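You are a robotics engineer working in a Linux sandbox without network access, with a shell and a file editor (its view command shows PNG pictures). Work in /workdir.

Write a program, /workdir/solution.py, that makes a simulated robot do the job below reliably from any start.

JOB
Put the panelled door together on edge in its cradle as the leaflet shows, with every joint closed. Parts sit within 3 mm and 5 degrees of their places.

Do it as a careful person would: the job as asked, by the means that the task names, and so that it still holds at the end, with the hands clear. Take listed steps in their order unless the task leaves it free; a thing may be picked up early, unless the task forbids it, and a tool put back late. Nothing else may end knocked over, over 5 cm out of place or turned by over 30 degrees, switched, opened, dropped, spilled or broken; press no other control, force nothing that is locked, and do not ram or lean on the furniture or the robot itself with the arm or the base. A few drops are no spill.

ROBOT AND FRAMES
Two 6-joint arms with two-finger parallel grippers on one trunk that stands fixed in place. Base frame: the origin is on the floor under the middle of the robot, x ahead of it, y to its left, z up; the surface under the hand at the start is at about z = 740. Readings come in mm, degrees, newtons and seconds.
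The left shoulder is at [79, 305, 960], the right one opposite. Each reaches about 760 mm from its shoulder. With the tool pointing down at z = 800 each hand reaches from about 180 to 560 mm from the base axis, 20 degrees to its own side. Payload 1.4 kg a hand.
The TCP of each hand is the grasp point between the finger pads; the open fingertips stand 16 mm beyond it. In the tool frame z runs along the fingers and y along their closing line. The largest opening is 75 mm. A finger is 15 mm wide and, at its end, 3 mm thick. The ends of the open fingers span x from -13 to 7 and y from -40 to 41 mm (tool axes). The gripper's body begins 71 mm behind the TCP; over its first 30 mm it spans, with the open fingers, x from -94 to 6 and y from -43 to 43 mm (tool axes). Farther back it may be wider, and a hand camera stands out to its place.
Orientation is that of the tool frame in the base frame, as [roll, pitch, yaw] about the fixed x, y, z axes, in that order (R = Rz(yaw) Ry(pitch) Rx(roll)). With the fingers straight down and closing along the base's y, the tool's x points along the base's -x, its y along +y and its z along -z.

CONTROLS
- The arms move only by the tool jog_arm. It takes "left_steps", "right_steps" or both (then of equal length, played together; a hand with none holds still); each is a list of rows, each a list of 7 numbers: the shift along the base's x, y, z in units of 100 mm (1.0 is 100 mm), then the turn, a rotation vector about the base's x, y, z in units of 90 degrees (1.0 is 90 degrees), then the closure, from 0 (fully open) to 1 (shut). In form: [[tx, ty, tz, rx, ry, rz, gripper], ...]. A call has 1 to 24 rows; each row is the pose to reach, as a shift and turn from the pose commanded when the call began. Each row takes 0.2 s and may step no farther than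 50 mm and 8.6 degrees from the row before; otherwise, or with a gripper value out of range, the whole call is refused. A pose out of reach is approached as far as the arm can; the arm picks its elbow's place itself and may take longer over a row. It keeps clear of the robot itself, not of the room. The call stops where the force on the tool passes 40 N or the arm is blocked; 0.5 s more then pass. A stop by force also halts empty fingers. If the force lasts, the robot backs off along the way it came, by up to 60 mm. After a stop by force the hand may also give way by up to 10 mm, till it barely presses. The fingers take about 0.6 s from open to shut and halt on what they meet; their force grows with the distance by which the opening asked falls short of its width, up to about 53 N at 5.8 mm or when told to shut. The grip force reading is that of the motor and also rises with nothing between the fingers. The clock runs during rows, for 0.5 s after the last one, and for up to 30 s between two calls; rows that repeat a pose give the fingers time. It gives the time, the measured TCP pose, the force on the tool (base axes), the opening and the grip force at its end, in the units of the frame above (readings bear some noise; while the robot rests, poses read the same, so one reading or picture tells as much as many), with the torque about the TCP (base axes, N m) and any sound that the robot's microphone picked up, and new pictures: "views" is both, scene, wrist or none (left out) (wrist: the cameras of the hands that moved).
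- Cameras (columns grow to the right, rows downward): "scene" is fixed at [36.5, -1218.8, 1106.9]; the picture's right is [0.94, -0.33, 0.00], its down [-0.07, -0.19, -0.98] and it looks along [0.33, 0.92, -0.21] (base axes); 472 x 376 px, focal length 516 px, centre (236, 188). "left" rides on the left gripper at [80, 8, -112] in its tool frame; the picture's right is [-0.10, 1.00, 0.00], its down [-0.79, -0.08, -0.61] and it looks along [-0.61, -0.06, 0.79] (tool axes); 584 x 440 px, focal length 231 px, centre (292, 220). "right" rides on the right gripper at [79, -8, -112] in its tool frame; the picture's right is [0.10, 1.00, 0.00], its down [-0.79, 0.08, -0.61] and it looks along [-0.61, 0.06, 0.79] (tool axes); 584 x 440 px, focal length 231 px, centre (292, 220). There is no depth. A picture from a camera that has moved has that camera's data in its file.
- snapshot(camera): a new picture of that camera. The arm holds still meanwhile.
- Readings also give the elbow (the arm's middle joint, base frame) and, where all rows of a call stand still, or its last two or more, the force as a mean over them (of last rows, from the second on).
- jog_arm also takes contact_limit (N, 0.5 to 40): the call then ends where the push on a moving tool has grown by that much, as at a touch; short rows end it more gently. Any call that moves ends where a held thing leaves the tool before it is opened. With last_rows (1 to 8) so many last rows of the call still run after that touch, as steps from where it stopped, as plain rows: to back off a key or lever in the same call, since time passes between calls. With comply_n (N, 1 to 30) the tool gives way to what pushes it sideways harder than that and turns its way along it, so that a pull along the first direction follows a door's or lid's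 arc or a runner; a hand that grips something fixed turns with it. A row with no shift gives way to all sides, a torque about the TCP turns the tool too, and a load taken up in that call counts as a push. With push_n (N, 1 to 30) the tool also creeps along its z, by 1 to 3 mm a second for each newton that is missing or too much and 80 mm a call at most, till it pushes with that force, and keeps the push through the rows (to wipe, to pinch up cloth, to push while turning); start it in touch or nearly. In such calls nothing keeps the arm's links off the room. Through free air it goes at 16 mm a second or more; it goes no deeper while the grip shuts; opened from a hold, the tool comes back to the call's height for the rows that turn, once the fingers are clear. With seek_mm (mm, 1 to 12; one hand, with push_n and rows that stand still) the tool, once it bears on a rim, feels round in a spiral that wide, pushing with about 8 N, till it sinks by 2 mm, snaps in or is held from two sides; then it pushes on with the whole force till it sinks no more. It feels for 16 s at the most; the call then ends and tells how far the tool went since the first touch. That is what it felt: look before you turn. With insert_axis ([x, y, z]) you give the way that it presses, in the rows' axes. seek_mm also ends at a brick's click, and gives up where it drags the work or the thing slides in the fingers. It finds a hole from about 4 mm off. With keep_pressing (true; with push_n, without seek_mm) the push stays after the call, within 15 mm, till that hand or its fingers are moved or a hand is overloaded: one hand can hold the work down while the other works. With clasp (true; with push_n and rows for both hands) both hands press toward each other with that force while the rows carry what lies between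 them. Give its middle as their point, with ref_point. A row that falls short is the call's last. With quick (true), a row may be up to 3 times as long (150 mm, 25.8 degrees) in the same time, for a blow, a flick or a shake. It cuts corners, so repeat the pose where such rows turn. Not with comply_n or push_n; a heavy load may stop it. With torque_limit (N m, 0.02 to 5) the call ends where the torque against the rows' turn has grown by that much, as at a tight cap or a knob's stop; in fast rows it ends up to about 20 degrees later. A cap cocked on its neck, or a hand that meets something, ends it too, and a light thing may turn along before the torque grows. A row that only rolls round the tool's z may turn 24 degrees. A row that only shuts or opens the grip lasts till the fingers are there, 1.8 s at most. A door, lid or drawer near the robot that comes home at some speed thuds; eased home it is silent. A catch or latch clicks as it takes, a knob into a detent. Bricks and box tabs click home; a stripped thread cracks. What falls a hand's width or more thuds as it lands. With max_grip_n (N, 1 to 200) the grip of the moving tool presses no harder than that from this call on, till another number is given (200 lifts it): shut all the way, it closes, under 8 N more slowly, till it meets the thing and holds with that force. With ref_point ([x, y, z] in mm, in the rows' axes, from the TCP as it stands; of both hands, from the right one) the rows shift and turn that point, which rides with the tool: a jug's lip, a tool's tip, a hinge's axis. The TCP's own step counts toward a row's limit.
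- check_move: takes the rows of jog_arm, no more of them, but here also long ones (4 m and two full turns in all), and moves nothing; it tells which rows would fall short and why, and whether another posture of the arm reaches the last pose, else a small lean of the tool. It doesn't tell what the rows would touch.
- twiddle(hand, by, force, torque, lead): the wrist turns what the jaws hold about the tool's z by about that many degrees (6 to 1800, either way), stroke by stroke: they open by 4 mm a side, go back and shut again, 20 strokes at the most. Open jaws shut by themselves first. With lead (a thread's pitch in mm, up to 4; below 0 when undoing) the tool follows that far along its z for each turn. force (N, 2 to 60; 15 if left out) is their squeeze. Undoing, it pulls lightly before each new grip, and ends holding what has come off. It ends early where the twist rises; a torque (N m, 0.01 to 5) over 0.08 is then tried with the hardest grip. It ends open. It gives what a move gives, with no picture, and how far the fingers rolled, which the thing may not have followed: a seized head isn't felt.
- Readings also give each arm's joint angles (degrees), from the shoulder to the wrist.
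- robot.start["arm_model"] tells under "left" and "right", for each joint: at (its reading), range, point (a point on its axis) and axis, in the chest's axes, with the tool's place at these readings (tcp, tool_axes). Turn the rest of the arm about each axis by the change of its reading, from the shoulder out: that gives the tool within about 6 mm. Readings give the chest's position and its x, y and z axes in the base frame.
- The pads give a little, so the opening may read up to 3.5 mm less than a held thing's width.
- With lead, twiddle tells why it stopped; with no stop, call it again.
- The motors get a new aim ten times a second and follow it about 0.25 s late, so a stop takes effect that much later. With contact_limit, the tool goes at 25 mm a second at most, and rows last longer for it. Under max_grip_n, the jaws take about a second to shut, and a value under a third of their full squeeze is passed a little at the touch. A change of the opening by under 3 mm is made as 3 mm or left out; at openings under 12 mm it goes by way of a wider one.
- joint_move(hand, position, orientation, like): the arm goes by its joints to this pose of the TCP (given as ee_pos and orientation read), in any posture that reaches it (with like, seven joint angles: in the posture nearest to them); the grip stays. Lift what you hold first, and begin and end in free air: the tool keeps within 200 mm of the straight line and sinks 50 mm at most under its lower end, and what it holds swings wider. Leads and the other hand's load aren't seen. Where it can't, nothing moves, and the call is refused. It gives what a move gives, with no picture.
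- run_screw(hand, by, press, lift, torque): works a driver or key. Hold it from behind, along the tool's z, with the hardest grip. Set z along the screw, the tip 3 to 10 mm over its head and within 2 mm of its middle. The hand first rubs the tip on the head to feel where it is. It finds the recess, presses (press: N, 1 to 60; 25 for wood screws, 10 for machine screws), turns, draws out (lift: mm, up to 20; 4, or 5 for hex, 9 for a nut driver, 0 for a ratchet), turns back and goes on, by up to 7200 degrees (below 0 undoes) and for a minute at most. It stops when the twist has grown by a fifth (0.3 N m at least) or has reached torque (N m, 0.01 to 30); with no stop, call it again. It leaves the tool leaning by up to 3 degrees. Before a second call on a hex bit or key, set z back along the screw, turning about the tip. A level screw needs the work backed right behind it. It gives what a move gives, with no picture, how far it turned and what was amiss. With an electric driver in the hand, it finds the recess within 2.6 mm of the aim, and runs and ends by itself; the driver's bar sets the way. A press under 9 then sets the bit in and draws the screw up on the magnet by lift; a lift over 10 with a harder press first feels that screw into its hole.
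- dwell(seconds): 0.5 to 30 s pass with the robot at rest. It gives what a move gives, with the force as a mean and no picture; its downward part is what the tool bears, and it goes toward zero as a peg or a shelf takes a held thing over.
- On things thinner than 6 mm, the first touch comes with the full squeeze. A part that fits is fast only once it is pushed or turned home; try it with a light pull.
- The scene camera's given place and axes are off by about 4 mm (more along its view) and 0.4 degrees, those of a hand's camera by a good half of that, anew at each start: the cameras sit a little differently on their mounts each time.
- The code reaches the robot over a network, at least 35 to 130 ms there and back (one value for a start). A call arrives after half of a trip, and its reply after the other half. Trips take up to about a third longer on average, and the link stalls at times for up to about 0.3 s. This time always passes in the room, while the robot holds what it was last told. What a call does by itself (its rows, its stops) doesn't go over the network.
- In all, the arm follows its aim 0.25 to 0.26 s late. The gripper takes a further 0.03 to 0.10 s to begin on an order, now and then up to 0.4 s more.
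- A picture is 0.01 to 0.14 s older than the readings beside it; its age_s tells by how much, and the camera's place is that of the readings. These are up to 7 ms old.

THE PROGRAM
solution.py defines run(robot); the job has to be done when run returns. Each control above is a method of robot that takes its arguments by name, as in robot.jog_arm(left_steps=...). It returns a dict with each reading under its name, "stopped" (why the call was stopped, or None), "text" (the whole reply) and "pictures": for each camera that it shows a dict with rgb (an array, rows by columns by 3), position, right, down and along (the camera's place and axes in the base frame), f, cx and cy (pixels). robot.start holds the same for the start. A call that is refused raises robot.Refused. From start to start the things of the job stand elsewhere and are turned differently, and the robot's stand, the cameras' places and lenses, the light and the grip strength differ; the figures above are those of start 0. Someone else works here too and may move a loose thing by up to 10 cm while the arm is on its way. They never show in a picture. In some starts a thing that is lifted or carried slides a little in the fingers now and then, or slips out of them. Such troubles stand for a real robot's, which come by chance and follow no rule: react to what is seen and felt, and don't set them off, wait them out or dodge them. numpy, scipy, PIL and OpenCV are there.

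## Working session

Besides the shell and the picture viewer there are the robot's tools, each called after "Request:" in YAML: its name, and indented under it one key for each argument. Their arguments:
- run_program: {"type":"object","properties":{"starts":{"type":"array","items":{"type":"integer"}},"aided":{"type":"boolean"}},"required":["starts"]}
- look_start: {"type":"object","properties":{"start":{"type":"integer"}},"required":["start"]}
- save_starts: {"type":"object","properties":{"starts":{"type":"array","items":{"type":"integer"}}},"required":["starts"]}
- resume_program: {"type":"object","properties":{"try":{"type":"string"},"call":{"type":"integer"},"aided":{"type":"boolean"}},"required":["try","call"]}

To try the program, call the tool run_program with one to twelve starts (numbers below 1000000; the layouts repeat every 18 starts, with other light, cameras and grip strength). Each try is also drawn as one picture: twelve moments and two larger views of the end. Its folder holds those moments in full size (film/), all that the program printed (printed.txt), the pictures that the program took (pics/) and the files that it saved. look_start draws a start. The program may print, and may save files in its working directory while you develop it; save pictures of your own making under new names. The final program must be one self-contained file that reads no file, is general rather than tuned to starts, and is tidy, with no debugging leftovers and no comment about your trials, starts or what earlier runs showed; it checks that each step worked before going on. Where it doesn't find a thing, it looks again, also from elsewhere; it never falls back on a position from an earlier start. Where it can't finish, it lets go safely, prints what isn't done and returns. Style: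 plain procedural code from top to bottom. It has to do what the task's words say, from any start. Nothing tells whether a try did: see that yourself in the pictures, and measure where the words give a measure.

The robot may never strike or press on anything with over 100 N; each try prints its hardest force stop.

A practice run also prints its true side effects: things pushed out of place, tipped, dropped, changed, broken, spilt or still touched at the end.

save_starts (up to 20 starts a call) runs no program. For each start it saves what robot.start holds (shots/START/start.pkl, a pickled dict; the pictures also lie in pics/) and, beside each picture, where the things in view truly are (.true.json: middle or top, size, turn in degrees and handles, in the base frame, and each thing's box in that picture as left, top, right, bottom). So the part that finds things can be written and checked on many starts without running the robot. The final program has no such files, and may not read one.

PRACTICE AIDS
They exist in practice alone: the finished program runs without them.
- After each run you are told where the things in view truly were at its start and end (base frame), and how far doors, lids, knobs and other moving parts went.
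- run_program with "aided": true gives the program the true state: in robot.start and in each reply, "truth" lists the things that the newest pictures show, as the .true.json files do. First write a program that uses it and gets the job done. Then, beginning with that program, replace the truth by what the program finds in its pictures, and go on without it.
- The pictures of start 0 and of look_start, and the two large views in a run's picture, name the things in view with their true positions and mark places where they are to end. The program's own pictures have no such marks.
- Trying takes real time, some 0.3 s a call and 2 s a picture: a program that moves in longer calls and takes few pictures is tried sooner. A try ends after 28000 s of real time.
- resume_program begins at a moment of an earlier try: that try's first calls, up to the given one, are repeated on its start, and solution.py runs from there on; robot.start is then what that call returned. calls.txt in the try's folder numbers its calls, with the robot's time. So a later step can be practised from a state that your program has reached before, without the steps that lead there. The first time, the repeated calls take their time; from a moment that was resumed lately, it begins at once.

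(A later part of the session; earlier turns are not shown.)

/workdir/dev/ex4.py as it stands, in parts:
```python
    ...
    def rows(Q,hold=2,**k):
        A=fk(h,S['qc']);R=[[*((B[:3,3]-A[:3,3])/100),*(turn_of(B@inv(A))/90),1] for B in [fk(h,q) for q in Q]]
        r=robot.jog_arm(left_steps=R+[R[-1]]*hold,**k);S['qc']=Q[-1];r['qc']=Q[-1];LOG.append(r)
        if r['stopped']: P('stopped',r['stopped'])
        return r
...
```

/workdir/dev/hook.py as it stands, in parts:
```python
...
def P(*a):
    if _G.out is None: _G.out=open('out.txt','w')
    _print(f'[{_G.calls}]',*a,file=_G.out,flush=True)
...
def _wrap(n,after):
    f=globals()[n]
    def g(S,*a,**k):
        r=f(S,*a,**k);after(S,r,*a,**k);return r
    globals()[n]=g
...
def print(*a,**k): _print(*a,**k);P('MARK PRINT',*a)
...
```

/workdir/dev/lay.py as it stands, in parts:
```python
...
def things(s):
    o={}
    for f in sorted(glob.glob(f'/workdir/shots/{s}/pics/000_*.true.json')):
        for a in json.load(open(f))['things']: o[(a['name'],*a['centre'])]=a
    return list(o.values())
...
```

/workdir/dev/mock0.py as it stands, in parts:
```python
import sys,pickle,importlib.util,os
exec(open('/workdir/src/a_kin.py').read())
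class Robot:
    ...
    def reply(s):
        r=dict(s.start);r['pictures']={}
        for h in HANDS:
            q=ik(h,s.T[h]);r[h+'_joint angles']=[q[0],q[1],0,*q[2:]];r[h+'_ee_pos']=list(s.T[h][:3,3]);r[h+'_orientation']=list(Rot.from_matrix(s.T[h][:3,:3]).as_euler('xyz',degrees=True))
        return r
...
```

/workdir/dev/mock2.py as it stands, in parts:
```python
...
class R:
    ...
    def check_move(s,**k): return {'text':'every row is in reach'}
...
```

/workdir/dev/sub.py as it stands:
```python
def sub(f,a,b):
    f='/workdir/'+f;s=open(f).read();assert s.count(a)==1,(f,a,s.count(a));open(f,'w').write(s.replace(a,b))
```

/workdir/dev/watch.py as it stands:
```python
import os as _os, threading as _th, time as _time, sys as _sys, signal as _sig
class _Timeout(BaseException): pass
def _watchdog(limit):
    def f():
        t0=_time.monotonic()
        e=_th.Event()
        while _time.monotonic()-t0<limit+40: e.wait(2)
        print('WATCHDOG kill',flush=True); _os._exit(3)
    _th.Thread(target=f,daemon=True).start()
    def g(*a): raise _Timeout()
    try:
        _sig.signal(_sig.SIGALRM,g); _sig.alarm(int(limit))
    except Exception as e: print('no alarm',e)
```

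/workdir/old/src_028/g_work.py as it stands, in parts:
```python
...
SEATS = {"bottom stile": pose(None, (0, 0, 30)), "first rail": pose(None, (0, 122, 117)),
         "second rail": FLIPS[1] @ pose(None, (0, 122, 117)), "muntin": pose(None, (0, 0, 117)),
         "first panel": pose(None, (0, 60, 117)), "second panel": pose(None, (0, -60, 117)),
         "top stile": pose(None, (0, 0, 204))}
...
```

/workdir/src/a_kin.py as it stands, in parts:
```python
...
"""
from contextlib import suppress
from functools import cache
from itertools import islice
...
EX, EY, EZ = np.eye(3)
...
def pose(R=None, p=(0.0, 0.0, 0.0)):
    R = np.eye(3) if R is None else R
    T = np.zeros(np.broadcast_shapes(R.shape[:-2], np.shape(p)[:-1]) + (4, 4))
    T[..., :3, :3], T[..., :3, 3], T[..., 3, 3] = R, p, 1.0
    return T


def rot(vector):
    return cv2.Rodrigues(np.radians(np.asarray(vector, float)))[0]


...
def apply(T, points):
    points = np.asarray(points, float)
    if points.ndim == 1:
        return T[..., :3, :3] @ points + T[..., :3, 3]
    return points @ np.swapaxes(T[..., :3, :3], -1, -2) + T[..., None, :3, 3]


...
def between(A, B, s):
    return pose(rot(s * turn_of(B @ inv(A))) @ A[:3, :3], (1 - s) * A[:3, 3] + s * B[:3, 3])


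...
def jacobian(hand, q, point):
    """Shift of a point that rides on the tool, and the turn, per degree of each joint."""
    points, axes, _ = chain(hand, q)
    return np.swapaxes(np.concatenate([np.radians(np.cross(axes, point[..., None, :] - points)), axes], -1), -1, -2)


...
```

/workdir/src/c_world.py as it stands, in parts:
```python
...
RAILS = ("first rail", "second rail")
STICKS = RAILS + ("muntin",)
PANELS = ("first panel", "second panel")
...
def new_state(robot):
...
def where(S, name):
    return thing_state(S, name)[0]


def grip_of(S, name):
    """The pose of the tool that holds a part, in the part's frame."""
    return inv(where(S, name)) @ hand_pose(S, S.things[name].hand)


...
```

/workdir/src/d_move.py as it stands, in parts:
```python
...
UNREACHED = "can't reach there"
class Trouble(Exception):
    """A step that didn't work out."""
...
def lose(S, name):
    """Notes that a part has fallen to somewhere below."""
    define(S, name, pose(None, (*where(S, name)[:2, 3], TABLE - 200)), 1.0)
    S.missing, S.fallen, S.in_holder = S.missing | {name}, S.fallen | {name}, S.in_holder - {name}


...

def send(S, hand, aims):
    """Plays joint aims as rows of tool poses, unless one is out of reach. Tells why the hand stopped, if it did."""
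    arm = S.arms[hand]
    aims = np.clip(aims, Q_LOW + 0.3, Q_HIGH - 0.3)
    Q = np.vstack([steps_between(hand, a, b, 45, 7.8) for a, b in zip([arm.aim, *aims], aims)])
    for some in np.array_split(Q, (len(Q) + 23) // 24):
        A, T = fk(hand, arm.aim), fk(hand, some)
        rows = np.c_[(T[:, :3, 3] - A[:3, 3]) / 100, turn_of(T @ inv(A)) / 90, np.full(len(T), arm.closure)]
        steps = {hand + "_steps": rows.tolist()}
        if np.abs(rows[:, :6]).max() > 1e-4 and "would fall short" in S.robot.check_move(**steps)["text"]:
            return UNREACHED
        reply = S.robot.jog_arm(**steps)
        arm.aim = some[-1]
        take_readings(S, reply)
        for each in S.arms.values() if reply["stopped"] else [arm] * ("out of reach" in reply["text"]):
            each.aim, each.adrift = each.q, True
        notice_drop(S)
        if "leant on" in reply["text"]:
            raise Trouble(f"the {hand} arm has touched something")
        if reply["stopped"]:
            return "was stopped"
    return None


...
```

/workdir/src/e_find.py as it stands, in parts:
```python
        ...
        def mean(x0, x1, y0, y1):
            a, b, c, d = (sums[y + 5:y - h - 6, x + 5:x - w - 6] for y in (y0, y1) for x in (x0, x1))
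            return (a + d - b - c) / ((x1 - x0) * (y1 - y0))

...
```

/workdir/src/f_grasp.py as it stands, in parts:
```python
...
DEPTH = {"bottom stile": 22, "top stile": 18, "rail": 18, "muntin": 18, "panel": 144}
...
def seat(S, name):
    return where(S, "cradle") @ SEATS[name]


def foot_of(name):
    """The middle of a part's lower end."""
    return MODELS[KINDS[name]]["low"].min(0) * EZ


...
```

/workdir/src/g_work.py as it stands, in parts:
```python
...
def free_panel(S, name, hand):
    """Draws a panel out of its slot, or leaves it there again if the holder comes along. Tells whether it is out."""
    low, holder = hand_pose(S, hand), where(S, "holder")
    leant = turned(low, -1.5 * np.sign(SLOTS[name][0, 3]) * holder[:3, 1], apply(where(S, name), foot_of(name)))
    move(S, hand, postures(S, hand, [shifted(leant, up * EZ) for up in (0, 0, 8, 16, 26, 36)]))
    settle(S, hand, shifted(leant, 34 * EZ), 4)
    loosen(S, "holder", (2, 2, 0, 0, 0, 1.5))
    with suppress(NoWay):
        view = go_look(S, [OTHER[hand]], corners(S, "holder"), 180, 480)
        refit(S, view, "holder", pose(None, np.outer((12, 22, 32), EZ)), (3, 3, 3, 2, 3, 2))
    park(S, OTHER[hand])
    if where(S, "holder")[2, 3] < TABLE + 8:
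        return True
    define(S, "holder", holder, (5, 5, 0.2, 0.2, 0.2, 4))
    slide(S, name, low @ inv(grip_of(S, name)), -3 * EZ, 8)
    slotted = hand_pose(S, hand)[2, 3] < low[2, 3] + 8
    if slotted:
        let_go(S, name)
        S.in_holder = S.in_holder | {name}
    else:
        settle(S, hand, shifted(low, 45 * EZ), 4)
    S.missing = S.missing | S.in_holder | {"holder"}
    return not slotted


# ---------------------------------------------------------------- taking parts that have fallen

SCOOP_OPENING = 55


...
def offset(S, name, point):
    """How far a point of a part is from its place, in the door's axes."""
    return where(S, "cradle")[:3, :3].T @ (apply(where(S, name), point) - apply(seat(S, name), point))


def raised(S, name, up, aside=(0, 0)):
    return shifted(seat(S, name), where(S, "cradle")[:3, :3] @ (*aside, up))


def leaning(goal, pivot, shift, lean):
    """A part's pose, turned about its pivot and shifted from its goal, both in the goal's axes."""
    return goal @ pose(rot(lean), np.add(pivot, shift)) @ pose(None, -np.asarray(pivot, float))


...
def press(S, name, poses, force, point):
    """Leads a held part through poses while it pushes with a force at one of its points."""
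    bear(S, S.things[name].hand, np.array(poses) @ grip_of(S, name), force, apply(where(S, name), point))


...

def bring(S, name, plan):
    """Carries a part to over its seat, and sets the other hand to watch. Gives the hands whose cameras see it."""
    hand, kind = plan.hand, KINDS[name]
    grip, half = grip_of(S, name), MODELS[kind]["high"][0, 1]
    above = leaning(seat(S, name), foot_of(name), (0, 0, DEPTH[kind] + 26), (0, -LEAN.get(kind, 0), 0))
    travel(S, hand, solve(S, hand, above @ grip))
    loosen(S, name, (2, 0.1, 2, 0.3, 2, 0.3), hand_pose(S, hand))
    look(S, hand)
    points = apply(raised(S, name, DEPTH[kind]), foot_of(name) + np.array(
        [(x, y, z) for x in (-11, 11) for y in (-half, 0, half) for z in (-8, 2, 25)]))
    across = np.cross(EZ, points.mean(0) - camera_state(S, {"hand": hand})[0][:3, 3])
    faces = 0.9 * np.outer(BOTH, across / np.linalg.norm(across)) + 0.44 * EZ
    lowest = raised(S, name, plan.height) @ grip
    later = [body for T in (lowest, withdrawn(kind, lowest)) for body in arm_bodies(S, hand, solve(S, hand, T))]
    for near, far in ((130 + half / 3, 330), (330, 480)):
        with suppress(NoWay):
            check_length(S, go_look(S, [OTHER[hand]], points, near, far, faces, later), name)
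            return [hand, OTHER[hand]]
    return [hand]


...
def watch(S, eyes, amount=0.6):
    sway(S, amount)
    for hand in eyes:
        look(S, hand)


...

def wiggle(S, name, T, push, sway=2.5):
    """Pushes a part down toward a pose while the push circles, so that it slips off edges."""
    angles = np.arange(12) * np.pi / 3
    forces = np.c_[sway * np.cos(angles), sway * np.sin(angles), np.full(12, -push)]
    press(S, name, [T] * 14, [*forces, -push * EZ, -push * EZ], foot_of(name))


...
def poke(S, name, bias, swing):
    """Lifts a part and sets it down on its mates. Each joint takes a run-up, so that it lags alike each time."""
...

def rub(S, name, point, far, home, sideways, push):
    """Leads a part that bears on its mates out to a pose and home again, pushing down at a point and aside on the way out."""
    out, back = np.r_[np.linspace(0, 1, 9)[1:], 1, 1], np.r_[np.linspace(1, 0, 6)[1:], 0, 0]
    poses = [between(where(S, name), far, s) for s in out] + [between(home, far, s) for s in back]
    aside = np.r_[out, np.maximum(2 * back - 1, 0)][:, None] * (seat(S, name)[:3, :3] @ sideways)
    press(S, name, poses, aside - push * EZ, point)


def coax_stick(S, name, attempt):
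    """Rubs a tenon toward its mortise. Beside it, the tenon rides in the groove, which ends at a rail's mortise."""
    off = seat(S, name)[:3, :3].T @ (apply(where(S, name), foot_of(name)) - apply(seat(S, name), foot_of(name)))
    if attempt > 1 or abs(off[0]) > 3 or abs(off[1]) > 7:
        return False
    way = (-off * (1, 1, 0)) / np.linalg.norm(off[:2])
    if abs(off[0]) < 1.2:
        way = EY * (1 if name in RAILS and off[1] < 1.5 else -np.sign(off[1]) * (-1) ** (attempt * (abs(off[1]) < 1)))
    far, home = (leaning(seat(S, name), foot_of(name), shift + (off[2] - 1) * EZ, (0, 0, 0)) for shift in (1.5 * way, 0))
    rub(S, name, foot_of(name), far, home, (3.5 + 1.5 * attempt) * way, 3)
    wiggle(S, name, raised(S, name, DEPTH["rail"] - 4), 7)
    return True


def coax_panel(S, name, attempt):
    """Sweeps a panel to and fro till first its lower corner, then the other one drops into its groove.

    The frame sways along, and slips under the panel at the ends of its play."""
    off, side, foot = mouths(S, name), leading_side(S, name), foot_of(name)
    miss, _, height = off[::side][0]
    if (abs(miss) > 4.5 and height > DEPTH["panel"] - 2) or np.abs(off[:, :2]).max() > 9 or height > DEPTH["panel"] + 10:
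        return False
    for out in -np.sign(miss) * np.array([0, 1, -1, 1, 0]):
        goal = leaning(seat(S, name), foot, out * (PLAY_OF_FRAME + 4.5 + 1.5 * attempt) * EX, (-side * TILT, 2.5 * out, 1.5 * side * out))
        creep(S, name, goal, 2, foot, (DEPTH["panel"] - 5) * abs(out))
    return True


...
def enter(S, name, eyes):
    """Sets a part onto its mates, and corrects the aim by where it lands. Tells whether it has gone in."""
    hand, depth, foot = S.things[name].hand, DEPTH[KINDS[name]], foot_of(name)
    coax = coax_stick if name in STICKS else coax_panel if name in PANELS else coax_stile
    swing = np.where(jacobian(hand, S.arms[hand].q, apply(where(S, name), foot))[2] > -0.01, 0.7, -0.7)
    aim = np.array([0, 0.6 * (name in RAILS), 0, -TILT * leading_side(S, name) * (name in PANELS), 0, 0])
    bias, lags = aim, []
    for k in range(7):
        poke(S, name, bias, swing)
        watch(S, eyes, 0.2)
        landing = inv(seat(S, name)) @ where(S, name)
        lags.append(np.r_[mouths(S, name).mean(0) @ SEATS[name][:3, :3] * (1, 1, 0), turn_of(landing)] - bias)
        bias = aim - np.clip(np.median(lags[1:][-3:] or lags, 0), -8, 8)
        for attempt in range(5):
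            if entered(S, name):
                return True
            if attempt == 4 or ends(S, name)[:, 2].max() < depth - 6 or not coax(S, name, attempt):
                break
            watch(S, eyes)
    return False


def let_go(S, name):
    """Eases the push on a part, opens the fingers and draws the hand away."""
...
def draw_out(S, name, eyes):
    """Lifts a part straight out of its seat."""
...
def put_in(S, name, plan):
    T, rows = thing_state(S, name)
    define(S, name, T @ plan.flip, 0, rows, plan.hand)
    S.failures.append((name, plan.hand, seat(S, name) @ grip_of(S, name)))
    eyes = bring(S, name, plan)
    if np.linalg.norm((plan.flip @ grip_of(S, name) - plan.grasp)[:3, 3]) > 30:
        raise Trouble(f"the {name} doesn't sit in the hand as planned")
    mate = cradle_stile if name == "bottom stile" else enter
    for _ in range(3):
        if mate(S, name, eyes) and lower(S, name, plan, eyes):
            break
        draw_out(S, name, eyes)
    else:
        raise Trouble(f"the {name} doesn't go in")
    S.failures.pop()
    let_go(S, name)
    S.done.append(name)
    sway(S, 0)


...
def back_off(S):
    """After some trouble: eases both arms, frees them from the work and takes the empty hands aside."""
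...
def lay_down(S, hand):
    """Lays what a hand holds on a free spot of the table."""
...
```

```bash
cd /workdir && cat dev/build.py; sed -n 80,140p dev/hook.py; cat > dev/t76.py <<'E'
import re,glob,sys
for d in sorted(sum((glob.glob('/workdir/runs/'+a) for a in sys.argv[1:]),[])):
    o=[];cur='';name=None
    for l in open(d+'/out.txt'):
        if 'MARK fetched' in l: cur=''
        if '] poke' in l: cur+='p'
        if '] rub' in l or '] coax' in l: cur+='c'
        m=re.search(r'TRIAL (.*) (True|False)',l)
        if m: o.append(m[1][:3]+m[1][-3:]+':'+cur+('' if m[2]=='True' else '!'));cur=''
    print(d[-12:],' '.join(o))
E
python3 dev/t76.py '037*' '040*' '044*' | cut -c1-200
```

```text
import sys,glob,base64,zlib
# build.py EXPERIMENT [RUN CALL]
src=''.join(open(f).read() for f in sorted(glob.glob('/workdir/src/*.py')))
if sys.argv[1]=='final': open('/workdir/solution.py','w').write(src);sys.exit()
st='_STATE=None\n'
if len(sys.argv)>2:
    b=open(f'/workdir/runs/{sys.argv[2]}/state_{sys.argv[3]}.pkl','rb').read()
    st=f'import base64,zlib\n_STATE=({sys.argv[3]},zlib.decompress(base64.b64decode("{base64.b64encode(zlib.compress(b)).decode()}")))\n'
open('/workdir/solution.py','w').write(src+'\n'+open('/workdir/dev/watch.py').read()+open('/workdir/dev/hook.py').read()+open('/workdir/dev/drop.py').read()+st+open(f'/workdir/dev/{sys.argv[1]}.py').read())
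_wrap('place',lambda S,r,*a,**k:P('place',_held(S)))
_creep0=creep
def creep(S,name,goal,push,point,*a):
    _G.cr=[];_creep0(S,name,goal,push,point,*a);c=_G.cr;_G.cr=None
    if c: P('creep to %.0f,%.0f:'%tuple((inv(seat(S,name))@goal@np.r_[foot_of(name),1])[:2]),' '.join(c))
def _pr(S,r,n,ps,F,p,**k):
    if getattr(_G,'cr',None) is None: P('press',np.array(F,float).reshape(-1,3)[-1],_held(S))
    else: e=ends(S,n);_G.cr.append('[%.0f,%.0f>%.0f,%.0f|%.0f,%.0f]'%(*F[:2],*e.mean(0)[:2],*(e[:,2]-DEPTH[KINDS[n]])))
_wrap('press',_pr)
_wrap('rub',lambda S,r,n,p,far,home,F,push:P('rub',F,p[1]))
_wrap('poke',lambda S,r,n,b,*a:P('poke',b.round(1),_held(S)))
def _tips(S):
    if not any(a.holds in PANELS+('top stile',) for a in S.arms.values()): return ''
    n=next(a.holds for a in S.arms.values() if a.holds)
    return 'm '+' | '.join('%.1f,%.1f,%.1f'%tuple(m) for m in mouths(S,n)[::leading_side(S,n)])+' tips '+' '.join('%.1f,%.1f'%tuple(offset(S,n,(0,0,75))[:2]) for n in ('first rail','muntin','second rail'))
_wrap('watch',lambda S,r,*a,**k:P('   watch',_held(S),_tips(S)))
_wrap('plan_part',lambda S,r,n,*a,**k:P('plan',n,desc(r,seat(S,n))))
_wrap('close_on',lambda S,r,n,h,*a,**k:P('hold',n,h,r,force(S,h)))
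_wrap('turn_round',lambda S,r,n:P('MARK turn',n,S.holder_turn))
_wrap('free_panel',lambda S,r,n,h:P('MARK freed',r,where(S,'holder')[:3,3],(inv(where(S,'holder'))@where(S,n))[:3,3]))
_wrap('sort_sticks',lambda S,r,*a:_mark(S,'sorted'))
_wrap('fetch',lambda S,r,n:_mark(S,'fetched '+n))
_wrap('hand_over',lambda S,r,n,*a:_mark(S,'handed'))
_wrap('check_door',lambda S,r:_mark(S,'checked %d '%len(S.done)+' '.join('%.1f/%.1f'%tuple(ends(S,n)[:,2]) for n in S.done[-1:])))
_print=print
def print(*a,**k): _print(*a,**k);P('MARK PRINT',*a)
_back0=back_off
def back_off(S):
    P('TRACE',' < '.join(f'{f.name}:{f.lineno}' for f in _tb.extract_tb(_sys.exc_info()[2])[::-1] if f.name!='g'));_back0(S)

for _n in ('coax_panel','coax_stile'): _wrap(_n,lambda S,r,*a:r and P('coaxed'))
_wrap('enter',lambda S,r,n,*a:P('TRIAL',n,r))
037_start108 firail:pc secail:ppc muntin:pc firnel:p secnel:pc topile:pc
037_start109 firail:pcc secail:pccpc muntin:pc firnel:pccccpppcc secnel:pcc topile:pc
037_start110 firail:pc
037_start111 firail:pc secail:pc muntin:pc firnel:pc firnel:pc firnel:pcpcpppcpp! firnel:pccpcc firnel:pcc firnel:pcc firnel:pc secnel:pc
037_start112 firail:p secail:pc muntin:pc firnel:pc secnel:pc topile:pcc
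037_start113 firail:p secail:pc muntin:pc firnel:pccccpc secnel:pcc topile:pppc
037_start114 
037_start115 firail:pc secail:pcc muntin:pc firnel:pcc secnel:pcc topile:pc
037_start116 firail:p secail:pc muntin:pc firnel:pcpcc
037_start117 firail:pc secail:pc muntin:pc firnel:pc secnel:pc topile:ppcccc
037_start118 firail:pcc secail:pccp muntin:pccpc firnel:pcc secnel:pc topile:pc
037_start119 firail:pc secail:pc
040_start120 firail:pc secail:pc muntin:pc firnel:pcppcppc secnel:pc topile:pc
040_start121 firail:p secail:pcc muntin:pc firnel:pcc secnel:pcp topile:pc
040_start122 firail:pc secail:pc muntin:pc firnel:pcpcpcpcpcpc secnel:pc topile:pc
040_start123 firail:pc secail:pc muntin:pc firnel:pcppcpppcp! firnel:pcpcpcc secnel:pc secnel:pc topile:ppc
040_start124 firail:pc secail:ppc muntin:pc firnel:p secnel:pc topile:pccccpccc
040_start125 firail:pc secail:pc muntin:pccpc firnel:pcpcpppc firnel:pc secnel:pc topile:pccccpccccpc
040_start126 firail:pc secail:pc muntin:pc firnel:pc secnel:p topile:pppc
040_start127 firail:ppc secail:pcc muntin:pc firnel:pcp secnel:pcpcpcpcpc topile:pc
040_start128 firail:pcc secail:pcc muntin:pccp firnel:p secnel:pcpc topile:pc
040_start129 firail:pcc secail:pppc muntin:pccpc firnel:pc secnel:pc topile:pccccppcppccccpc
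040_start130 firail:p secail:pc muntin:pc firnel:pc secnel:ppc topile:pc
040_start131 firail:p secail:p muntin:pc firnel:ppc secnel:ppppcpcpc topile:pc
044_start132 firail:p secail:pc muntin:pc firnel:pc secnel:pc topile:pcc
044_start133 firail:pc secail:pc muntin:pc firnel:pc secnel:pc secnel:pcpc topile:pcpppc
044_start134 firail:pccpccpccppppc! firail:pcpccpccppcpcpcc! firail:pp firail:pp firail:p
044_start135 firail:pc secail:pc muntin:pc firnel:pccpccp secnel:pcpccpc topile:pcp
044_start136 firail:p secail:pc muntin:pc firnel:pc secnel:ppc topile:pc topile:pc
044_start137 firail:ppcpc secail:p muntin:pccpcc firnel:pcc secnel:pc topile:pppc
044_start138 firail:pc secail:pccpccpccpccpc muntin:pc firnel:pcpcp secnel:pcc topile:pc
044_start139 firail:pcc secail:pc muntin:pc firnel:pcc secnel:ppc topile:pcccppppcpc
044_start140 firail:pccpc secail:pc muntin:pc
044_start141 firail:pppc secail:ppc muntin:pc firnel:pcpcpc secnel:pcpppcpc secnel:pcp topile:ppccccpccccpcc
044_start142 firail:pc secail:pc muntin:pc firnel:pc secnel:pc topile:pccc
044_start143 firail:ppc secail:pc muntin:pccpc firnel:pc firnel:pc
```

```bash
cd /workdir && python3 - <<'E'
exec(open('dev/sub.py').read())
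sub('src/d_move.py','''        for each in S.arms.values() if reply["stopped"] else [arm] * ("out of reach" in reply["text"]):
            each.aim, each.adrift = each.q, True
''','''        arm.adrift |= "out of reach" in reply["text"]
        for each in S.arms.values() if reply["stopped"] else ():
            each.aim, each.adrift = each.q, True
''')
sub('src/d_move.py','''        if np.abs(rows[:, :6]).max() > 1e-4 and "would fall short" in S.robot.check_move(**steps)["text"]:
            return UNREACHED
''','''        if np.abs(rows[:, :6]).max() > 1e-4 and falls_short(S, steps, len(rows)):
            return UNREACHED
''')
sub('src/d_move.py','''def send(S, hand, aims):''','''def falls_short(S, steps, count):
    """Whether rows are out of reach. The first ones may be, if they lead out of a place too near to the robot."""
    found = re.search(r"would fall short: row ([\\d, ]+)", S.robot.check_move(**steps)["text"])
    short = [int(row) for row in re.findall(r"\\d+", found[1])] if found else []
    return bool(short) and (short[-1] != len(short) or len(short) > min(count - 1, 4))


def send(S, hand, aims):''')
sub('src/a_kin.py','''from contextlib import suppress
''','''import re
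from contextlib import suppress
''')
sub('src/g_work.py','''def wiggle(S, name, T, push, sway=2.5):
    """Pushes a part down toward a pose while the push circles, so that it slips off edges."""
    angles = np.arange(12) * np.pi / 3
    forces = np.c_[sway * np.cos(angles), sway * np.sin(angles), np.full(12, -push)]
    press(S, name, [T] * 14, [*forces, -push * EZ, -push * EZ], foot_of(name))
''','''def wiggle(S, name, T, push, yaw=0.0):
    """Pushes a part down toward a pose while the push circles and the part turns to and fro, so that it slips off edges."""
    angles = np.arange(12) * np.pi / 3
    forces = np.c_[2.5 * np.cos(angles), 2.5 * np.sin(angles), np.full(12, -push)]
    poses = [T @ pose(rot(yaw * np.sin(angle / 2) * EZ)) for angle in angles]
    press(S, name, [*poses, T, T], [*forces, -push * EZ, -push * EZ], foot_of(name))
''')
sub('src/g_work.py','''raised(S, name, DEPTH["rail"] - 4), 7)''','''raised(S, name, DEPTH["rail"] - 4), 7, 2.5 + 1.5 * attempt)''')
sub('src/g_work.py','''def bring(S, name, plan):
    """Carries a part to over its seat, and sets the other hand to watch. Gives the hands whose cameras see it."""''','''def bring(S, name, plan, aslant):
    """Carries a part to over its seat, and sets the other hand to watch. Gives the hands whose cameras see it.

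    The second camera looks across the first one's line of sight, or so many degrees aslant of that."""''')
sub('src/g_work.py','''    across = np.cross(EZ, points.mean(0)''','''    across = rot(aslant * EZ) @ np.cross(EZ, points.mean(0)''')
sub('src/g_work.py','''    eyes = bring(S, name, plan)
    if np.linalg.norm((plan.flip @ grip_of(S, name) - plan.grasp)[:3, 3]) > 30:
        raise Trouble(f"the {name} doesn't sit in the hand as planned")
    mate = cradle_stile if name == "bottom stile" else enter
    for _ in range(3):
        if mate''','''    mate = cradle_stile if name == "bottom stile" else enter
    for aslant in (0, 45, -45, 0):
        eyes = bring(S, name, plan, aslant)
        if np.linalg.norm((plan.flip @ grip_of(S, name) - plan.grasp)[:3, 3]) > 30:
            raise Trouble(f"the {name} doesn't sit in the hand as planned")
        if mate''')
sub('src/g_work.py','''    for k in range(7):
        poke(''','''    for _ in range(4 if name in STICKS else 6):
        poke(''')
sub('src/g_work.py','''            let_go(S, name)
            return


def run(robot):
    S = new_state(robot)
    setbacks = 0
    while setbacks < 8 and len(S.done) < len(SEATS):
        count = len(S.done)
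        try:
            name = next(name for name in (*(arm.holds for arm in S.arms.values()), *SEATS) if name and name not in S.done)
''','''            let_go(S, name)
            lose(S, name)
            return


def run(robot):
    S, setbacks = new_state(robot), []
    while len(setbacks) < 10 and len(S.done) < len(SEATS):
        count = len(S.done)
        name = next(name for name in (*(arm.holds for arm in S.arms.values()), *SEATS) if name and name not in S.done)
        try:
''')
sub('src/g_work.py','''            back_off(S)
        setbacks += max(count + 1 - len(S.done), 0)
''','''            back_off(S)
        setbacks += [name] * (count + 1 - len(S.done))
        for hand, arm in S.arms.items():
            if arm.holds not in PANELS and setbacks.count(arm.holds) in (2, 4, 6):
                with suppress(Trouble):
                    lay_down(S, hand)
''')
E
python3 dev/build.py ex11 044_start134 113; grep -n "113\|114" runs/044_start134/calls.txt | head -3; cat dev/mock2.py | grep -n "check_move" 
```

```text
94:94 113.5 s jog_arm
95:95 113.6 s check_move
96:96 114.6 s jog_arm
21:    def check_move(s,**k): return {'text':'every row is in reach'}
```

Request:
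resume_program:
  try: "044_start134"
  call: 113

```text
start 134: the program crashed; ended at 130 s after 0 calls; force stops 0; side effects: door stile a is still touched; picture: runs/045_start134/film.png
truly, at the start (base frame, mm): ash stile middle [388.0, 136.0, 758.0], turned 104.0 degrees; ash stile middle [541.0, 555.0, 758.0], turned 0.0 degrees; ash rail middle [503.0, -47.0, 750.0], turned -94.0 degrees; ash rail middle [437.0, -208.0, 750.0], turned -78.0 degrees; ash muntin middle [405.0, -114.0, 750.0], turned -93.0 degrees; walnut panel middle [593.0, -165.0, 823.0], turned -116.0 degrees; walnut panel middle [640.0, -187.0, 823.0], turned -116.0 degrees
truly, at the end (base frame, mm): ash stile middle [520.0, 166.0, 781.0], turned -90.0 degrees; ash stile middle [541.0, 555.0, 758.0], turned 0.0 degrees; ash rail middle [503.0, -47.0, 750.0], turned -94.0 degrees; ash rail middle [437.0, -208.0, 750.0], turned -78.0 degrees; ash muntin middle [405.0, -114.0, 750.0], turned -93.0 degrees; walnut panel middle [593.0, -165.0, 823.0], turned -116.0 degrees; walnut panel middle [640.0, -187.0, 823.0], turned -116.0 degrees; leaflet middle [734.0, 250.0, 873.0], turned -84.0 degrees; panel holder middle [616.0, -176.0, 752.0], turned -116.0 degrees
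EXC KeyError('left')
Traceback (most recent call last):
  File "solution.py", line 2425, in run
    _pickle.dump(_LOG.pop(),_G.log);_G.log.close()
                 ~~~~~~~~^^
IndexError: pop from empty list
```

```bash
cd /workdir && cat runs/045_start134/out.txt | head -20; grep -c . solution.py; grep -n '^_STATE' solution.py | cut -c1-60; sed -n 180,190p runs/044_start134/calls.txt
```

```text
[113] plan first rail l c0.0 p-0,55 dir-1/60 h0
[113] MARK fetched first rail t=0 cpu=0 real=0 checks=0
[113] Traceback (most recent call last):
  File "solution.py", line 2421, in run
    try: _run0(_Spy(robot))
         ~~~~~^^^^^^^^^^^^^
  File "solution.py", line 2348, in run
    put_in(S, name, plan)
    ~~~~~~^^^^^^^^^^^^^^^
  File "solution.py", line 2247, in put_in
    eyes = bring(S, name, plan, aslant)
  File "solution.py", line 2035, in bring
    travel(S, hand, solve(S, hand, above @ grip))
    ~~~~~~^^^^^^^^^^^^^^^^^^^^^^^^^^^^^^^^^^^^^^^
  File "solution.py", line 818, in travel
    move(S, hand, Q[1:])
    ~~~~^^^^^^^^^^^^^^^^
  File "solution.py", line 2509, in move
    if _G.rng is None: _G.rng=np.random.default_rng(int(np.asarray(S.robot.start['pictures']['left']['rgb']).sum()))
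                                                                   ~~~~~~~~~~~~~~~~~~~~~~~~~^^^^^^^^
2096
2530:_STATE=(113,zlib.decompress(base64.b64decode("eJysu3VYF
180 220.3 s jog_arm
181 220.4 s check_move
182 222.8 s jog_arm
183 222.9 s snapshot
184 223.1 s check_move
185 228.1 s jog_arm
186 228.2 s check_move
187 232.0 s jog_arm
188 232.2 s snapshot
189 232.9 s check_move
190 238.3 s jog_arm
```

```bash
cd /workdir && sed -i "s/int(np.asarray(S.robot.start\['pictures'\]\['left'\]\['rgb'\]).sum())/int(np.asarray((S.robot.start.get('pictures') or {}).get('left',{}).get('rgb',0)).sum())/" dev/drop.py && cat > dev/ex21.py <<'E'
class _Enough(BaseException): pass
_cd1=check_door
def check_door(S):
    _cd1(S)
    raise _Enough()
E
python3 dev/build.py ex21 044_start134 113 && grep -c "get('rgb',0)" solution.py
```

```text
1
```

Request:
resume_program:
  try: "044_start134"
  call: 185

```text
start 134: the program ran to its end; ended at 275 s after 34 calls; force stops 0; side effects: none; picture: runs/046_start134/film.png
truly, at the start (base frame, mm): ash stile middle [388.0, 136.0, 758.0], turned 104.0 degrees; ash stile middle [541.0, 555.0, 758.0], turned 0.0 degrees; ash rail middle [503.0, -47.0, 750.0], turned -94.0 degrees; ash rail middle [437.0, -208.0, 750.0], turned -78.0 degrees; ash muntin middle [405.0, -114.0, 750.0], turned -93.0 degrees; walnut panel middle [593.0, -165.0, 823.0], turned -116.0 degrees; walnut panel middle [640.0, -187.0, 823.0], turned -116.0 degrees
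truly, at the end (base frame, mm): ash stile middle [520.0, 170.0, 770.0], turned -90.0 degrees; ash stile middle [541.0, 555.0, 758.0], turned 0.0 degrees; ash rail middle [521.0, 293.0, 857.0], turned -90.0 degrees; ash rail middle [437.0, -208.0, 750.0], turned -78.0 degrees; ash muntin middle [405.0, -114.0, 750.0], turned -93.0 degrees; leaflet middle [734.0, 250.0, 873.0], turned -84.0 degrees; panel holder middle [616.0, -176.0, 752.0], turned -116.0 degrees
EXC _Enough()
```

```bash
cd /workdir && grep -vE 'Traceback|File|~|\^' runs/046_start134/out.txt | cut -c1-170 | head -60
```

```text
[113] plan first rail l c0.0 p-0,55 dir-1/60 h0
[113] MARK fetched first rail t=0 cpu=0 real=0 checks=0
[115] look left topile:30/0.98 firail:88/0.65 
[118] look right botile:276/0.61 cradle:111/0.89 topile:65/0.79 firail:258/0.57 
[119] poke [0.  0.6 0.  0.  0.  0. ] d=1.4 2.1 18.3 t=0.1 -0.2 0.1 F=-1 -1 4 w=35.6
[120] look left topile:48/0.92 firail:88/0.64 
[121] look right botile:267/0.58 cradle:113/0.72 topile:45/0.79 firail:261/0.64 
[121]    watch d=0.1 -0.7 16.9 t=-0.2 0.0 1.1 F=-1 -1 4 w=35.6 
[122] press [ 0.  0. -3.] d=0.7 2.6 16.4 t=0.8 -0.1 0.2 F=-0 0 4 w=35.6
[122] rub [0.  3.5 0. ] -0.0
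[123] press [-0. -0. -7.] d=-10.7 0.1 0.6 t=0.3 2.1 -0.2 F=-1 0 5 w=35.6
[124] REFIT first rail 0.36>0.42 [1.6 0.1 0.4] [ 0.1 -1.1  0. ]
[124] REFIT first rail 0.42>0.61 [ 2.  -0.1  0.4] [-0.  -1.5 -0. ]
[124] look left botile:64/0.83 cradle:4/0.76 topile:58/0.87 firail:92/0.61 
[125] look right botile:259/0.53 cradle:108/0.92 topile:43/0.79 firail:266/0.60 
[125]    watch d=-0.3 0.3 0.6 t=0.2 -2.0 -0.8 F=-1 0 5 w=35.6 
[125] TRIAL first rail True
[126] press [ 0.  0. -4.] d=0.5 -0.9 0.3 t=-0.0 -0.2 -0.6 F=-5 1 4 w=35.6
[127] press [ -0.  -0. -12.] d=-0.6 1.2 -1.0 t=0.2 0.5 0.0 F=-2 1 10 w=35.6
[128] press [ 0.  0. -2.] d=0.1 0.4 -0.5 t=0.1 0.2 0.1 F=3 1 4 w=35.6
[129] look left botile:71/0.84 cradle:5/0.62 topile:63/0.93 firail:88/0.62 
[130] look right botile:247/0.58 cradle:115/0.83 topile:45/0.82 firail:257/0.65 
[130]    watch d=0.2 1.0 0.2 t=0.1 0.1 1.1 F=3 1 4 w=35.6 
[135] look left botile:49/0.76 cradle:105/0.84 topile:78/0.88 firail:144/0.57 
[135] MARK checked 2 1.1/1.1 t=275.1 cpu=5 real=39 checks=12
    try: _run0(_Spy(robot))
    check_door(S)
    raise _Enough()
<run_path>._Enough

[135] MARK PRINT EXC _Enough()
[135] MARK end t=275.1 cpu=5 real=39 checks=12
```

```bash
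cd /workdir && cat > dev/ex22.py <<'E'
class _Enough(BaseException): pass
def enter(S,name,eyes):
    hand,foot=S.things[name].hand,foot_of(name)
    swing=np.where(jacobian(hand,S.arms[hand].q,apply(where(S,name),foot))[2]>-0.01,0.7,-0.7)
    for err in (2.5,-2.5,4,-4,1.5,-1.5):
        bias=np.array([0,0.6,0,0,0,err])
        for _ in range(3):
            poke(S,name,bias,swing);watch(S,eyes,0.2)
            m=offset(S,name,foot)
            if abs(m[0])<1.3 and abs(m[1])<1.5: break
            bias[:2]-=m[:2]*(1,-1) if seat(S,name)[1,1]*where(S,'cradle')[1,1]<0 else m[:2]
        res=[]
        for yaw in (0,0,2.5,4):
            if offset(S,name,foot)[2]<14: break
            wiggle(S,name,raised(S,name,14)@pose(rot(err*EZ)),7,yaw);watch(S,eyes)
            res.append((yaw,offset(S,name,foot).round(1)))
        P('RESULT',err,res)
        draw_out(S,name,eyes);watch(S,eyes)
    raise _Enough()
E
python3 dev/build.py ex22 044_start134 113
```

```text
(no output)
```

Request:
resume_program:
  try: "044_start134"
  call: 185

```text
start 134: the program ran to its end; ended at 422 s after 164 calls; force stops 0; side effects: door rail a is still touched; picture: runs/047_start134/film.png
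truly, at the start (base frame, mm): ash stile middle [388.0, 136.0, 758.0], turned 104.0 degrees; ash stile middle [541.0, 555.0, 758.0], turned 0.0 degrees; ash rail middle [503.0, -47.0, 750.0], turned -94.0 degrees; ash rail middle [437.0, -208.0, 750.0], turned -78.0 degrees; ash muntin middle [405.0, -114.0, 750.0], turned -93.0 degrees; walnut panel middle [593.0, -165.0, 823.0], turned -116.0 degrees; walnut panel middle [640.0, -187.0, 823.0], turned -116.0 degrees
truly, at the end (base frame, mm): ash stile middle [528.0, 167.0, 784.0], turned -90.0 degrees; ash stile middle [541.0, 555.0, 758.0], turned 0.0 degrees; ash rail middle [528.0, 293.0, 881.0], turned -92.0 degrees; ash rail middle [437.0, -208.0, 750.0], turned -78.0 degrees; ash muntin middle [405.0, -114.0, 750.0], turned -93.0 degrees; walnut panel middle [593.0, -165.0, 823.0], turned -116.0 degrees; walnut panel middle [640.0, -187.0, 823.0], turned -116.0 degrees; leaflet middle [734.0, 250.0, 873.0], turned -84.0 degrees; panel holder middle [616.0, -176.0, 752.0], turned -116.0 degrees
EXC _Enough()
```

```bash
cd /workdir && grep -E 'RESULT|watch|poke' runs/047_start134/out.txt | cut -c1-200 | head -70
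```

```text
[119] poke [0.  0.6 0.  0.  0.  2.5] d=0.9 2.1 18.5 t=-0.1 -0.1 2.9 F=-1 -1 4 w=35.6
[121]    watch d=-0.1 -0.7 17.0 t=-0.3 0.1 2.7 F=-1 -1 4 w=35.6 
[124]    watch d=0.1 -0.6 16.7 t=-0.1 0.1 2.6 F=-2 -0 10 w=35.6 
[127]    watch d=0.3 -0.6 16.9 t=-0.1 0.2 2.6 F=-1 -0 11 w=35.6 
[130]    watch d=0.1 -1.1 17.1 t=-0.2 0.3 2.7 F=-1 2 4 w=35.6 
[133]    watch d=0.2 -1.2 17.1 t=-0.1 -0.2 2.6 F=-1 3 4 w=35.6 
[133] RESULT 2.5 [(0, array([ 0.1, -0.6, 16.7])), (0, array([ 0.3, -0.6, 16.9])), (2.5, array([ 0.1, -1.1, 17.1])), (4, array([ 0.2, -1.2, 17.1]))]
[134]    watch d=-5.8 -4.6 21.2 t=0.1 1.2 -0.3 F=0 -1 0 w=35.6 
[136]    watch d=-5.5 -5.7 20.5 t=-0.1 1.1 -0.6 F=0 -1 0 w=35.6 
[137] poke [ 0.   0.6  0.   0.   0.  -2.5] d=1.3 -0.7 18.0 t=0.1 -0.3 -2.7 F=-0 -1 3 w=35.6
[139]    watch d=0.6 -0.2 16.9 t=0.0 -0.1 -2.5 F=-0 -1 3 w=35.6 
[142]    watch d=0.5 0.1 16.4 t=0.1 -0.1 -2.4 F=-3 -0 10 w=35.6 
[145]    watch d=0.4 0.2 16.5 t=0.1 0.2 -2.4 F=-1 -1 11 w=35.6 
[148]    watch d=-0.2 -0.3 0.7 t=-0.4 -1.8 -1.7 F=2 1 6 w=35.6 
[148] RESULT -2.5 [(0, array([ 0.5,  0.1, 16.4])), (0, array([ 0.4,  0.2, 16.5])), (2.5, array([-0.2, -0.3,  0.7]))]
[149]    watch d=-2.2 -0.9 21.1 t=0.3 0.4 -0.4 F=2 1 -0 w=35.6 
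[151]    watch d=-1.1 -0.7 20.8 t=0.3 -0.2 -0.3 F=2 1 -0 w=35.6 
[152] poke [0.  0.6 0.  0.  0.  4. ] d=3.9 1.5 24.2 t=1.1 -1.1 2.6 F=-2 -1 6 w=35.6
[154]    watch d=-2.1 -1.2 22.8 t=1.0 1.3 2.2 F=-2 -1 6 w=35.6 
[155] poke [2.1 1.8 0.  0.  0.  4. ] d=6.0 1.4 22.6 t=1.0 -0.9 2.8 F=-2 -1 6 w=35.6
[157]    watch d=-1.7 -0.3 23.1 t=0.9 2.0 2.6 F=-2 -1 6 w=35.6 
[158] poke [3.8 2.1 0.  0.  0.  4. ] d=8.4 1.3 23.4 t=0.9 -1.1 2.8 F=-2 -1 6 w=35.6
[160]    watch d=-1.0 -0.6 22.6 t=0.8 2.8 2.5 F=-2 -1 6 w=35.6 
[163]    watch d=2.1 0.7 21.6 t=0.5 0.0 3.3 F=-3 0 10 w=35.6 
[166]    watch d=2.3 -0.3 21.8 t=0.4 0.3 3.4 F=-4 0 11 w=35.6 
[169]    watch d=2.1 -0.3 21.4 t=0.3 -0.1 3.5 F=-5 3 9 w=35.6 
[172]    watch d=1.2 0.1 20.9 t=0.3 0.6 3.6 F=-2 2 7 w=35.6 
[172] RESULT 4 [(0, array([ 2.1,  0.7, 21.6])), (0, array([ 2.3, -0.3, 21.8])), (2.5, array([ 2.1, -0.3, 21.4])), (4, array([ 1.2,  0.1, 20.9]))]
[173]    watch d=-0.7 0.2 24.0 t=0.5 0.9 0.7 F=6 -2 0 w=35.6 
[175]    watch d=-0.0 0.0 24.3 t=0.4 0.4 1.2 F=6 -2 0 w=35.6 
[176] poke [ 0.   0.6  0.   0.   0.  -4. ] d=6.6 6.3 23.8 t=0.5 -1.4 -2.2 F=-3 -1 5 w=35.6
[178]    watch d=5.6 5.9 22.7 t=0.7 -0.6 -2.7 F=-3 -1 5 w=35.6 
[179] poke [-5.6 -5.3  0.   0.   0.  -4. ] d=0.9 -1.2 20.9 t=0.6 -1.2 -3.5 F=-2 -1 5 w=35.6
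[181]    watch d=1.0 -3.8 22.5 t=0.5 -1.1 -4.2 F=-2 -1 5 w=35.6 
[182] poke [-6.5 -1.5  0.   0.   0.  -4. ] d=11.1 -2.2 32.7 t=0.5 -3.6 -3.8 F=1 -2 4 w=35.6
[184]    watch d=11.4 -3.7 32.8 t=0.4 -3.7 -4.2 F=1 -2 4 w=35.6 
[187]    watch d=31.7 -3.6 9.9 t=-0.5 -12.5 -4.1 F=1 -1 4 w=35.6 
[187] RESULT -4 [(0, array([31.7, -3.6,  9.9]))]
[188]    watch d=29.9 -1.1 26.6 t=0.1 0.5 -0.1 F=-5 1 0 w=35.6 
[190]    watch d=29.2 -0.5 27.2 t=0.1 0.3 0.2 F=-5 1 0 w=35.6 
[191] poke [0.  0.6 0.  0.  0.  1.5] d=8.0 -0.7 25.5 t=0.0 -1.7 1.4 F=-1 -1 5 w=35.6
[193]    watch d=8.2 -2.5 24.4 t=-0.2 -1.6 1.3 F=-1 -1 5 w=35.6 
[194] poke [-8.2  3.1  0.   0.   0.   1.5] d=-7.4 2.0 16.6 t=0.2 0.1 1.6 F=-2 -1 6 w=35.6
[196]    watch d=-11.1 0.6 17.3 t=0.1 1.3 1.4 F=-2 -1 6 w=35.6 
[197] poke [2.9 2.5 0.  0.  0.  1.5] d=10.0 3.0 24.4 t=0.1 -1.5 1.7 F=-1 -1 4 w=35.6
[199]    watch d=10.7 1.7 24.4 t=-0.1 -1.5 1.6 F=-1 -1 4 w=35.6 
[202]    watch d=11.5 1.7 24.2 t=-0.1 -2.2 1.9 F=1 0 10 w=35.6 
[205]    watch d=11.8 -0.0 23.8 t=0.0 -2.3 1.8 F=0 1 9 w=35.6 
[208]    watch d=11.7 0.4 24.2 t=0.1 -2.4 1.5 F=-2 1 9 w=35.6 
[211]    watch d=10.3 0.5 24.5 t=0.1 -2.4 1.5 F=2 1 7 w=35.6 
[211] RESULT 1.5 [(0, array([11.5,  1.7, 24.2])), (0, array([11.8, -0. , 23.8])), (2.5, array([11.7,  0.4, 24.2])), (4, array([10.3,  0.5, 24.5]))]
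[213]    watch d=10.4 0.3 24.7 t=0.1 -2.4 1.5 F=2 1 7 w=35.6 
[214] poke [ 0.   0.6  0.   0.   0.  -1.5] d=7.6 -1.7 23.9 t=-0.0 -1.5 -1.6 F=-1 -1 5 w=35.6
[216]    watch d=8.4 -2.1 24.7 t=-0.2 -1.7 -1.2 F=-1 -1 5 w=35.6 
[217] poke [-8.4  2.7  0.   0.   0.  -1.5] d=-12.4 2.3 13.1 t=0.2 0.8 -1.3 F=-2 -1 5 w=35.6
[219]    watch d=-12.9 1.3 13.1 t=0.3 1.0 -2.0 F=-2 -1 5 w=35.6 
[220] poke [ 4.5  1.3  0.   0.   0.  -1.5] d=13.4 1.1 25.2 t=0.0 -1.9 -1.6 F=-1 -1 5 w=35.6
[222]    watch d=13.1 -0.2 24.6 t=-0.2 -1.8 -1.7 F=-1 -1 5 w=35.6 
[225]    watch d=11.8 -0.1 24.4 t=0.1 -2.9 -1.8 F=3 0 7 w=35.6 
[228]    watch d=12.1 -1.2 24.7 t=-0.1 -1.9 -0.7 F=-4 1 7 w=35.6 
[231]    watch d=12.6 -1.8 24.5 t=0.1 -2.2 -1.7 F=2 0 10 w=35.6 
[234]    watch d=11.7 -1.2 24.4 t=-0.1 -2.5 -2.0 F=4 -0 6 w=35.6 
[234] RESULT -1.5 [(0, array([11.8, -0.1, 24.4])), (0, array([12.1, -1.2, 24.7])), (2.5, array([12.6, -1.8, 24.5])), (4, array([11.7, -1.2, 24.4]))]
[236]    watch d=11.5 -1.1 24.4 t=-0.2 -2.5 -1.9 F=4 -0 6 w=35.6 
```

```bash
cd /workdir && python3 - <<'E'
exec(open('dev/sub.py').read())
s=open('src/g_work.py').read()
a=s.index('def rub(');b=s.index('def coax_panel(')
s=s[:a]+'''def rub(S, name, way, force, yaw):
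    """Leads a stick that bears on the stile a little past its mortise, turns it to and fro there, and leads it back."""
    foot, goal, start = foot_of(name), seat(S, name), where(S, name)
    down = (offset(S, name, foot)[2] - 1) * EZ
    poses = [between(start, leaning(goal, foot, 1.5 * way + down, 0 * EZ), s) for s in np.linspace(0, 1, 9)[1:]]
    poses += [leaning(goal, foot, 1.5 * way + down, s * yaw * EZ) for s in (0, 0.6, 1, 1, 0.3, -0.4, -1, -1, 0)]
    poses += [leaning(goal, foot, s * way + down, 0 * EZ) for s in (1.2, 0.8, 0.4, 0, 0, 0)]
    aside = np.r_[np.linspace(0, 1, 9)[1:], np.ones(9), 0.6, 0.2, np.zeros(4)]
    press(S, name, poses, np.outer(force * aside, goal[:3, :3] @ way) - 3 * EZ, foot)


def coax_stick(S, name, attempt):
    """Rubs a tenon toward its mortise. Beside it, the tenon rides in the groove, which ends at a rail's mortise."""
    off = offset(S, name, foot_of(name)) @ SEATS[name][:3, :3]
    if attempt > 1 or abs(off[0]) > 3 or abs(off[1]) > 7:
        return False
    way = (-off * (1, 1, 0)) / np.linalg.norm(off[:2])
    if abs(off[0]) < 1.2:
        way = EY * (1 if name in RAILS and off[1] < 1.5 else -np.sign(off[1]) * (-1) ** (attempt * (abs(off[1]) < 1)))
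    rub(S, name, way, 3.5 + 1.5 * attempt, 2.5 + 1.5 * attempt)
    wiggle(S, name, raised(S, name, DEPTH["rail"] - 4), 7, 2.5 + 1.5 * attempt)
    return True


'''+s[b:]
open('src/g_work.py','w').write(s)
sub('dev/hook.py',"_wrap('rub',lambda S,r,n,p,far,home,F,push:P('rub',F,p[1]))","_wrap('rub',lambda S,r,n,way,F,yaw:P('rub',way*F,yaw))")
E
cat > dev/ex23.py <<'E'
class _Enough(BaseException): pass
_ERR=3.0
_p1,_k1=press,poke
def press(S,name,poses,*a):
    if offset(S,name,foot_of(name))[2]>13: poses=[T@pose(rot(_ERR*EZ)) for T in poses]
    _p1(S,name,poses,*a)
def poke(S,name,bias,swing): _k1(S,name,np.r_[bias[:5],_ERR],swing)
_cd1=check_door
def check_door(S):
    _cd1(S)
    raise _Enough()
E
python3 dev/build.py ex23 044_start134 113
```

```text
(no output)
```

Request:
resume_program:
  try: "044_start134"
  call: 185

```text
start 134: the program ran to its end; ended at 276 s after 34 calls; force stops 0; side effects: none; picture: runs/048_start134/film.png
truly, at the start (base frame, mm): ash stile middle [388.0, 136.0, 758.0], turned 104.0 degrees; ash stile middle [541.0, 555.0, 758.0], turned 0.0 degrees; ash rail middle [503.0, -47.0, 750.0], turned -94.0 degrees; ash rail middle [437.0, -208.0, 750.0], turned -78.0 degrees; ash muntin middle [405.0, -114.0, 750.0], turned -93.0 degrees; walnut panel middle [593.0, -165.0, 823.0], turned -116.0 degrees; walnut panel middle [640.0, -187.0, 823.0], turned -116.0 degrees
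truly, at the end (base frame, mm): ash stile middle [520.0, 170.0, 770.0], turned -90.0 degrees; ash stile middle [541.0, 555.0, 758.0], turned 0.0 degrees; ash rail middle [520.0, 292.0, 857.0], turned -90.0 degrees; ash rail middle [437.0, -208.0, 750.0], turned -78.0 degrees; ash muntin middle [405.0, -114.0, 750.0], turned -93.0 degrees; walnut panel middle [593.0, -165.0, 823.0], turned -116.0 degrees; walnut panel middle [640.0, -187.0, 823.0], turned -116.0 degrees; leaflet middle [734.0, 250.0, 873.0], turned -84.0 degrees; panel holder middle [616.0, -176.0, 752.0], turned -116.0 degrees
EXC _Enough()
```

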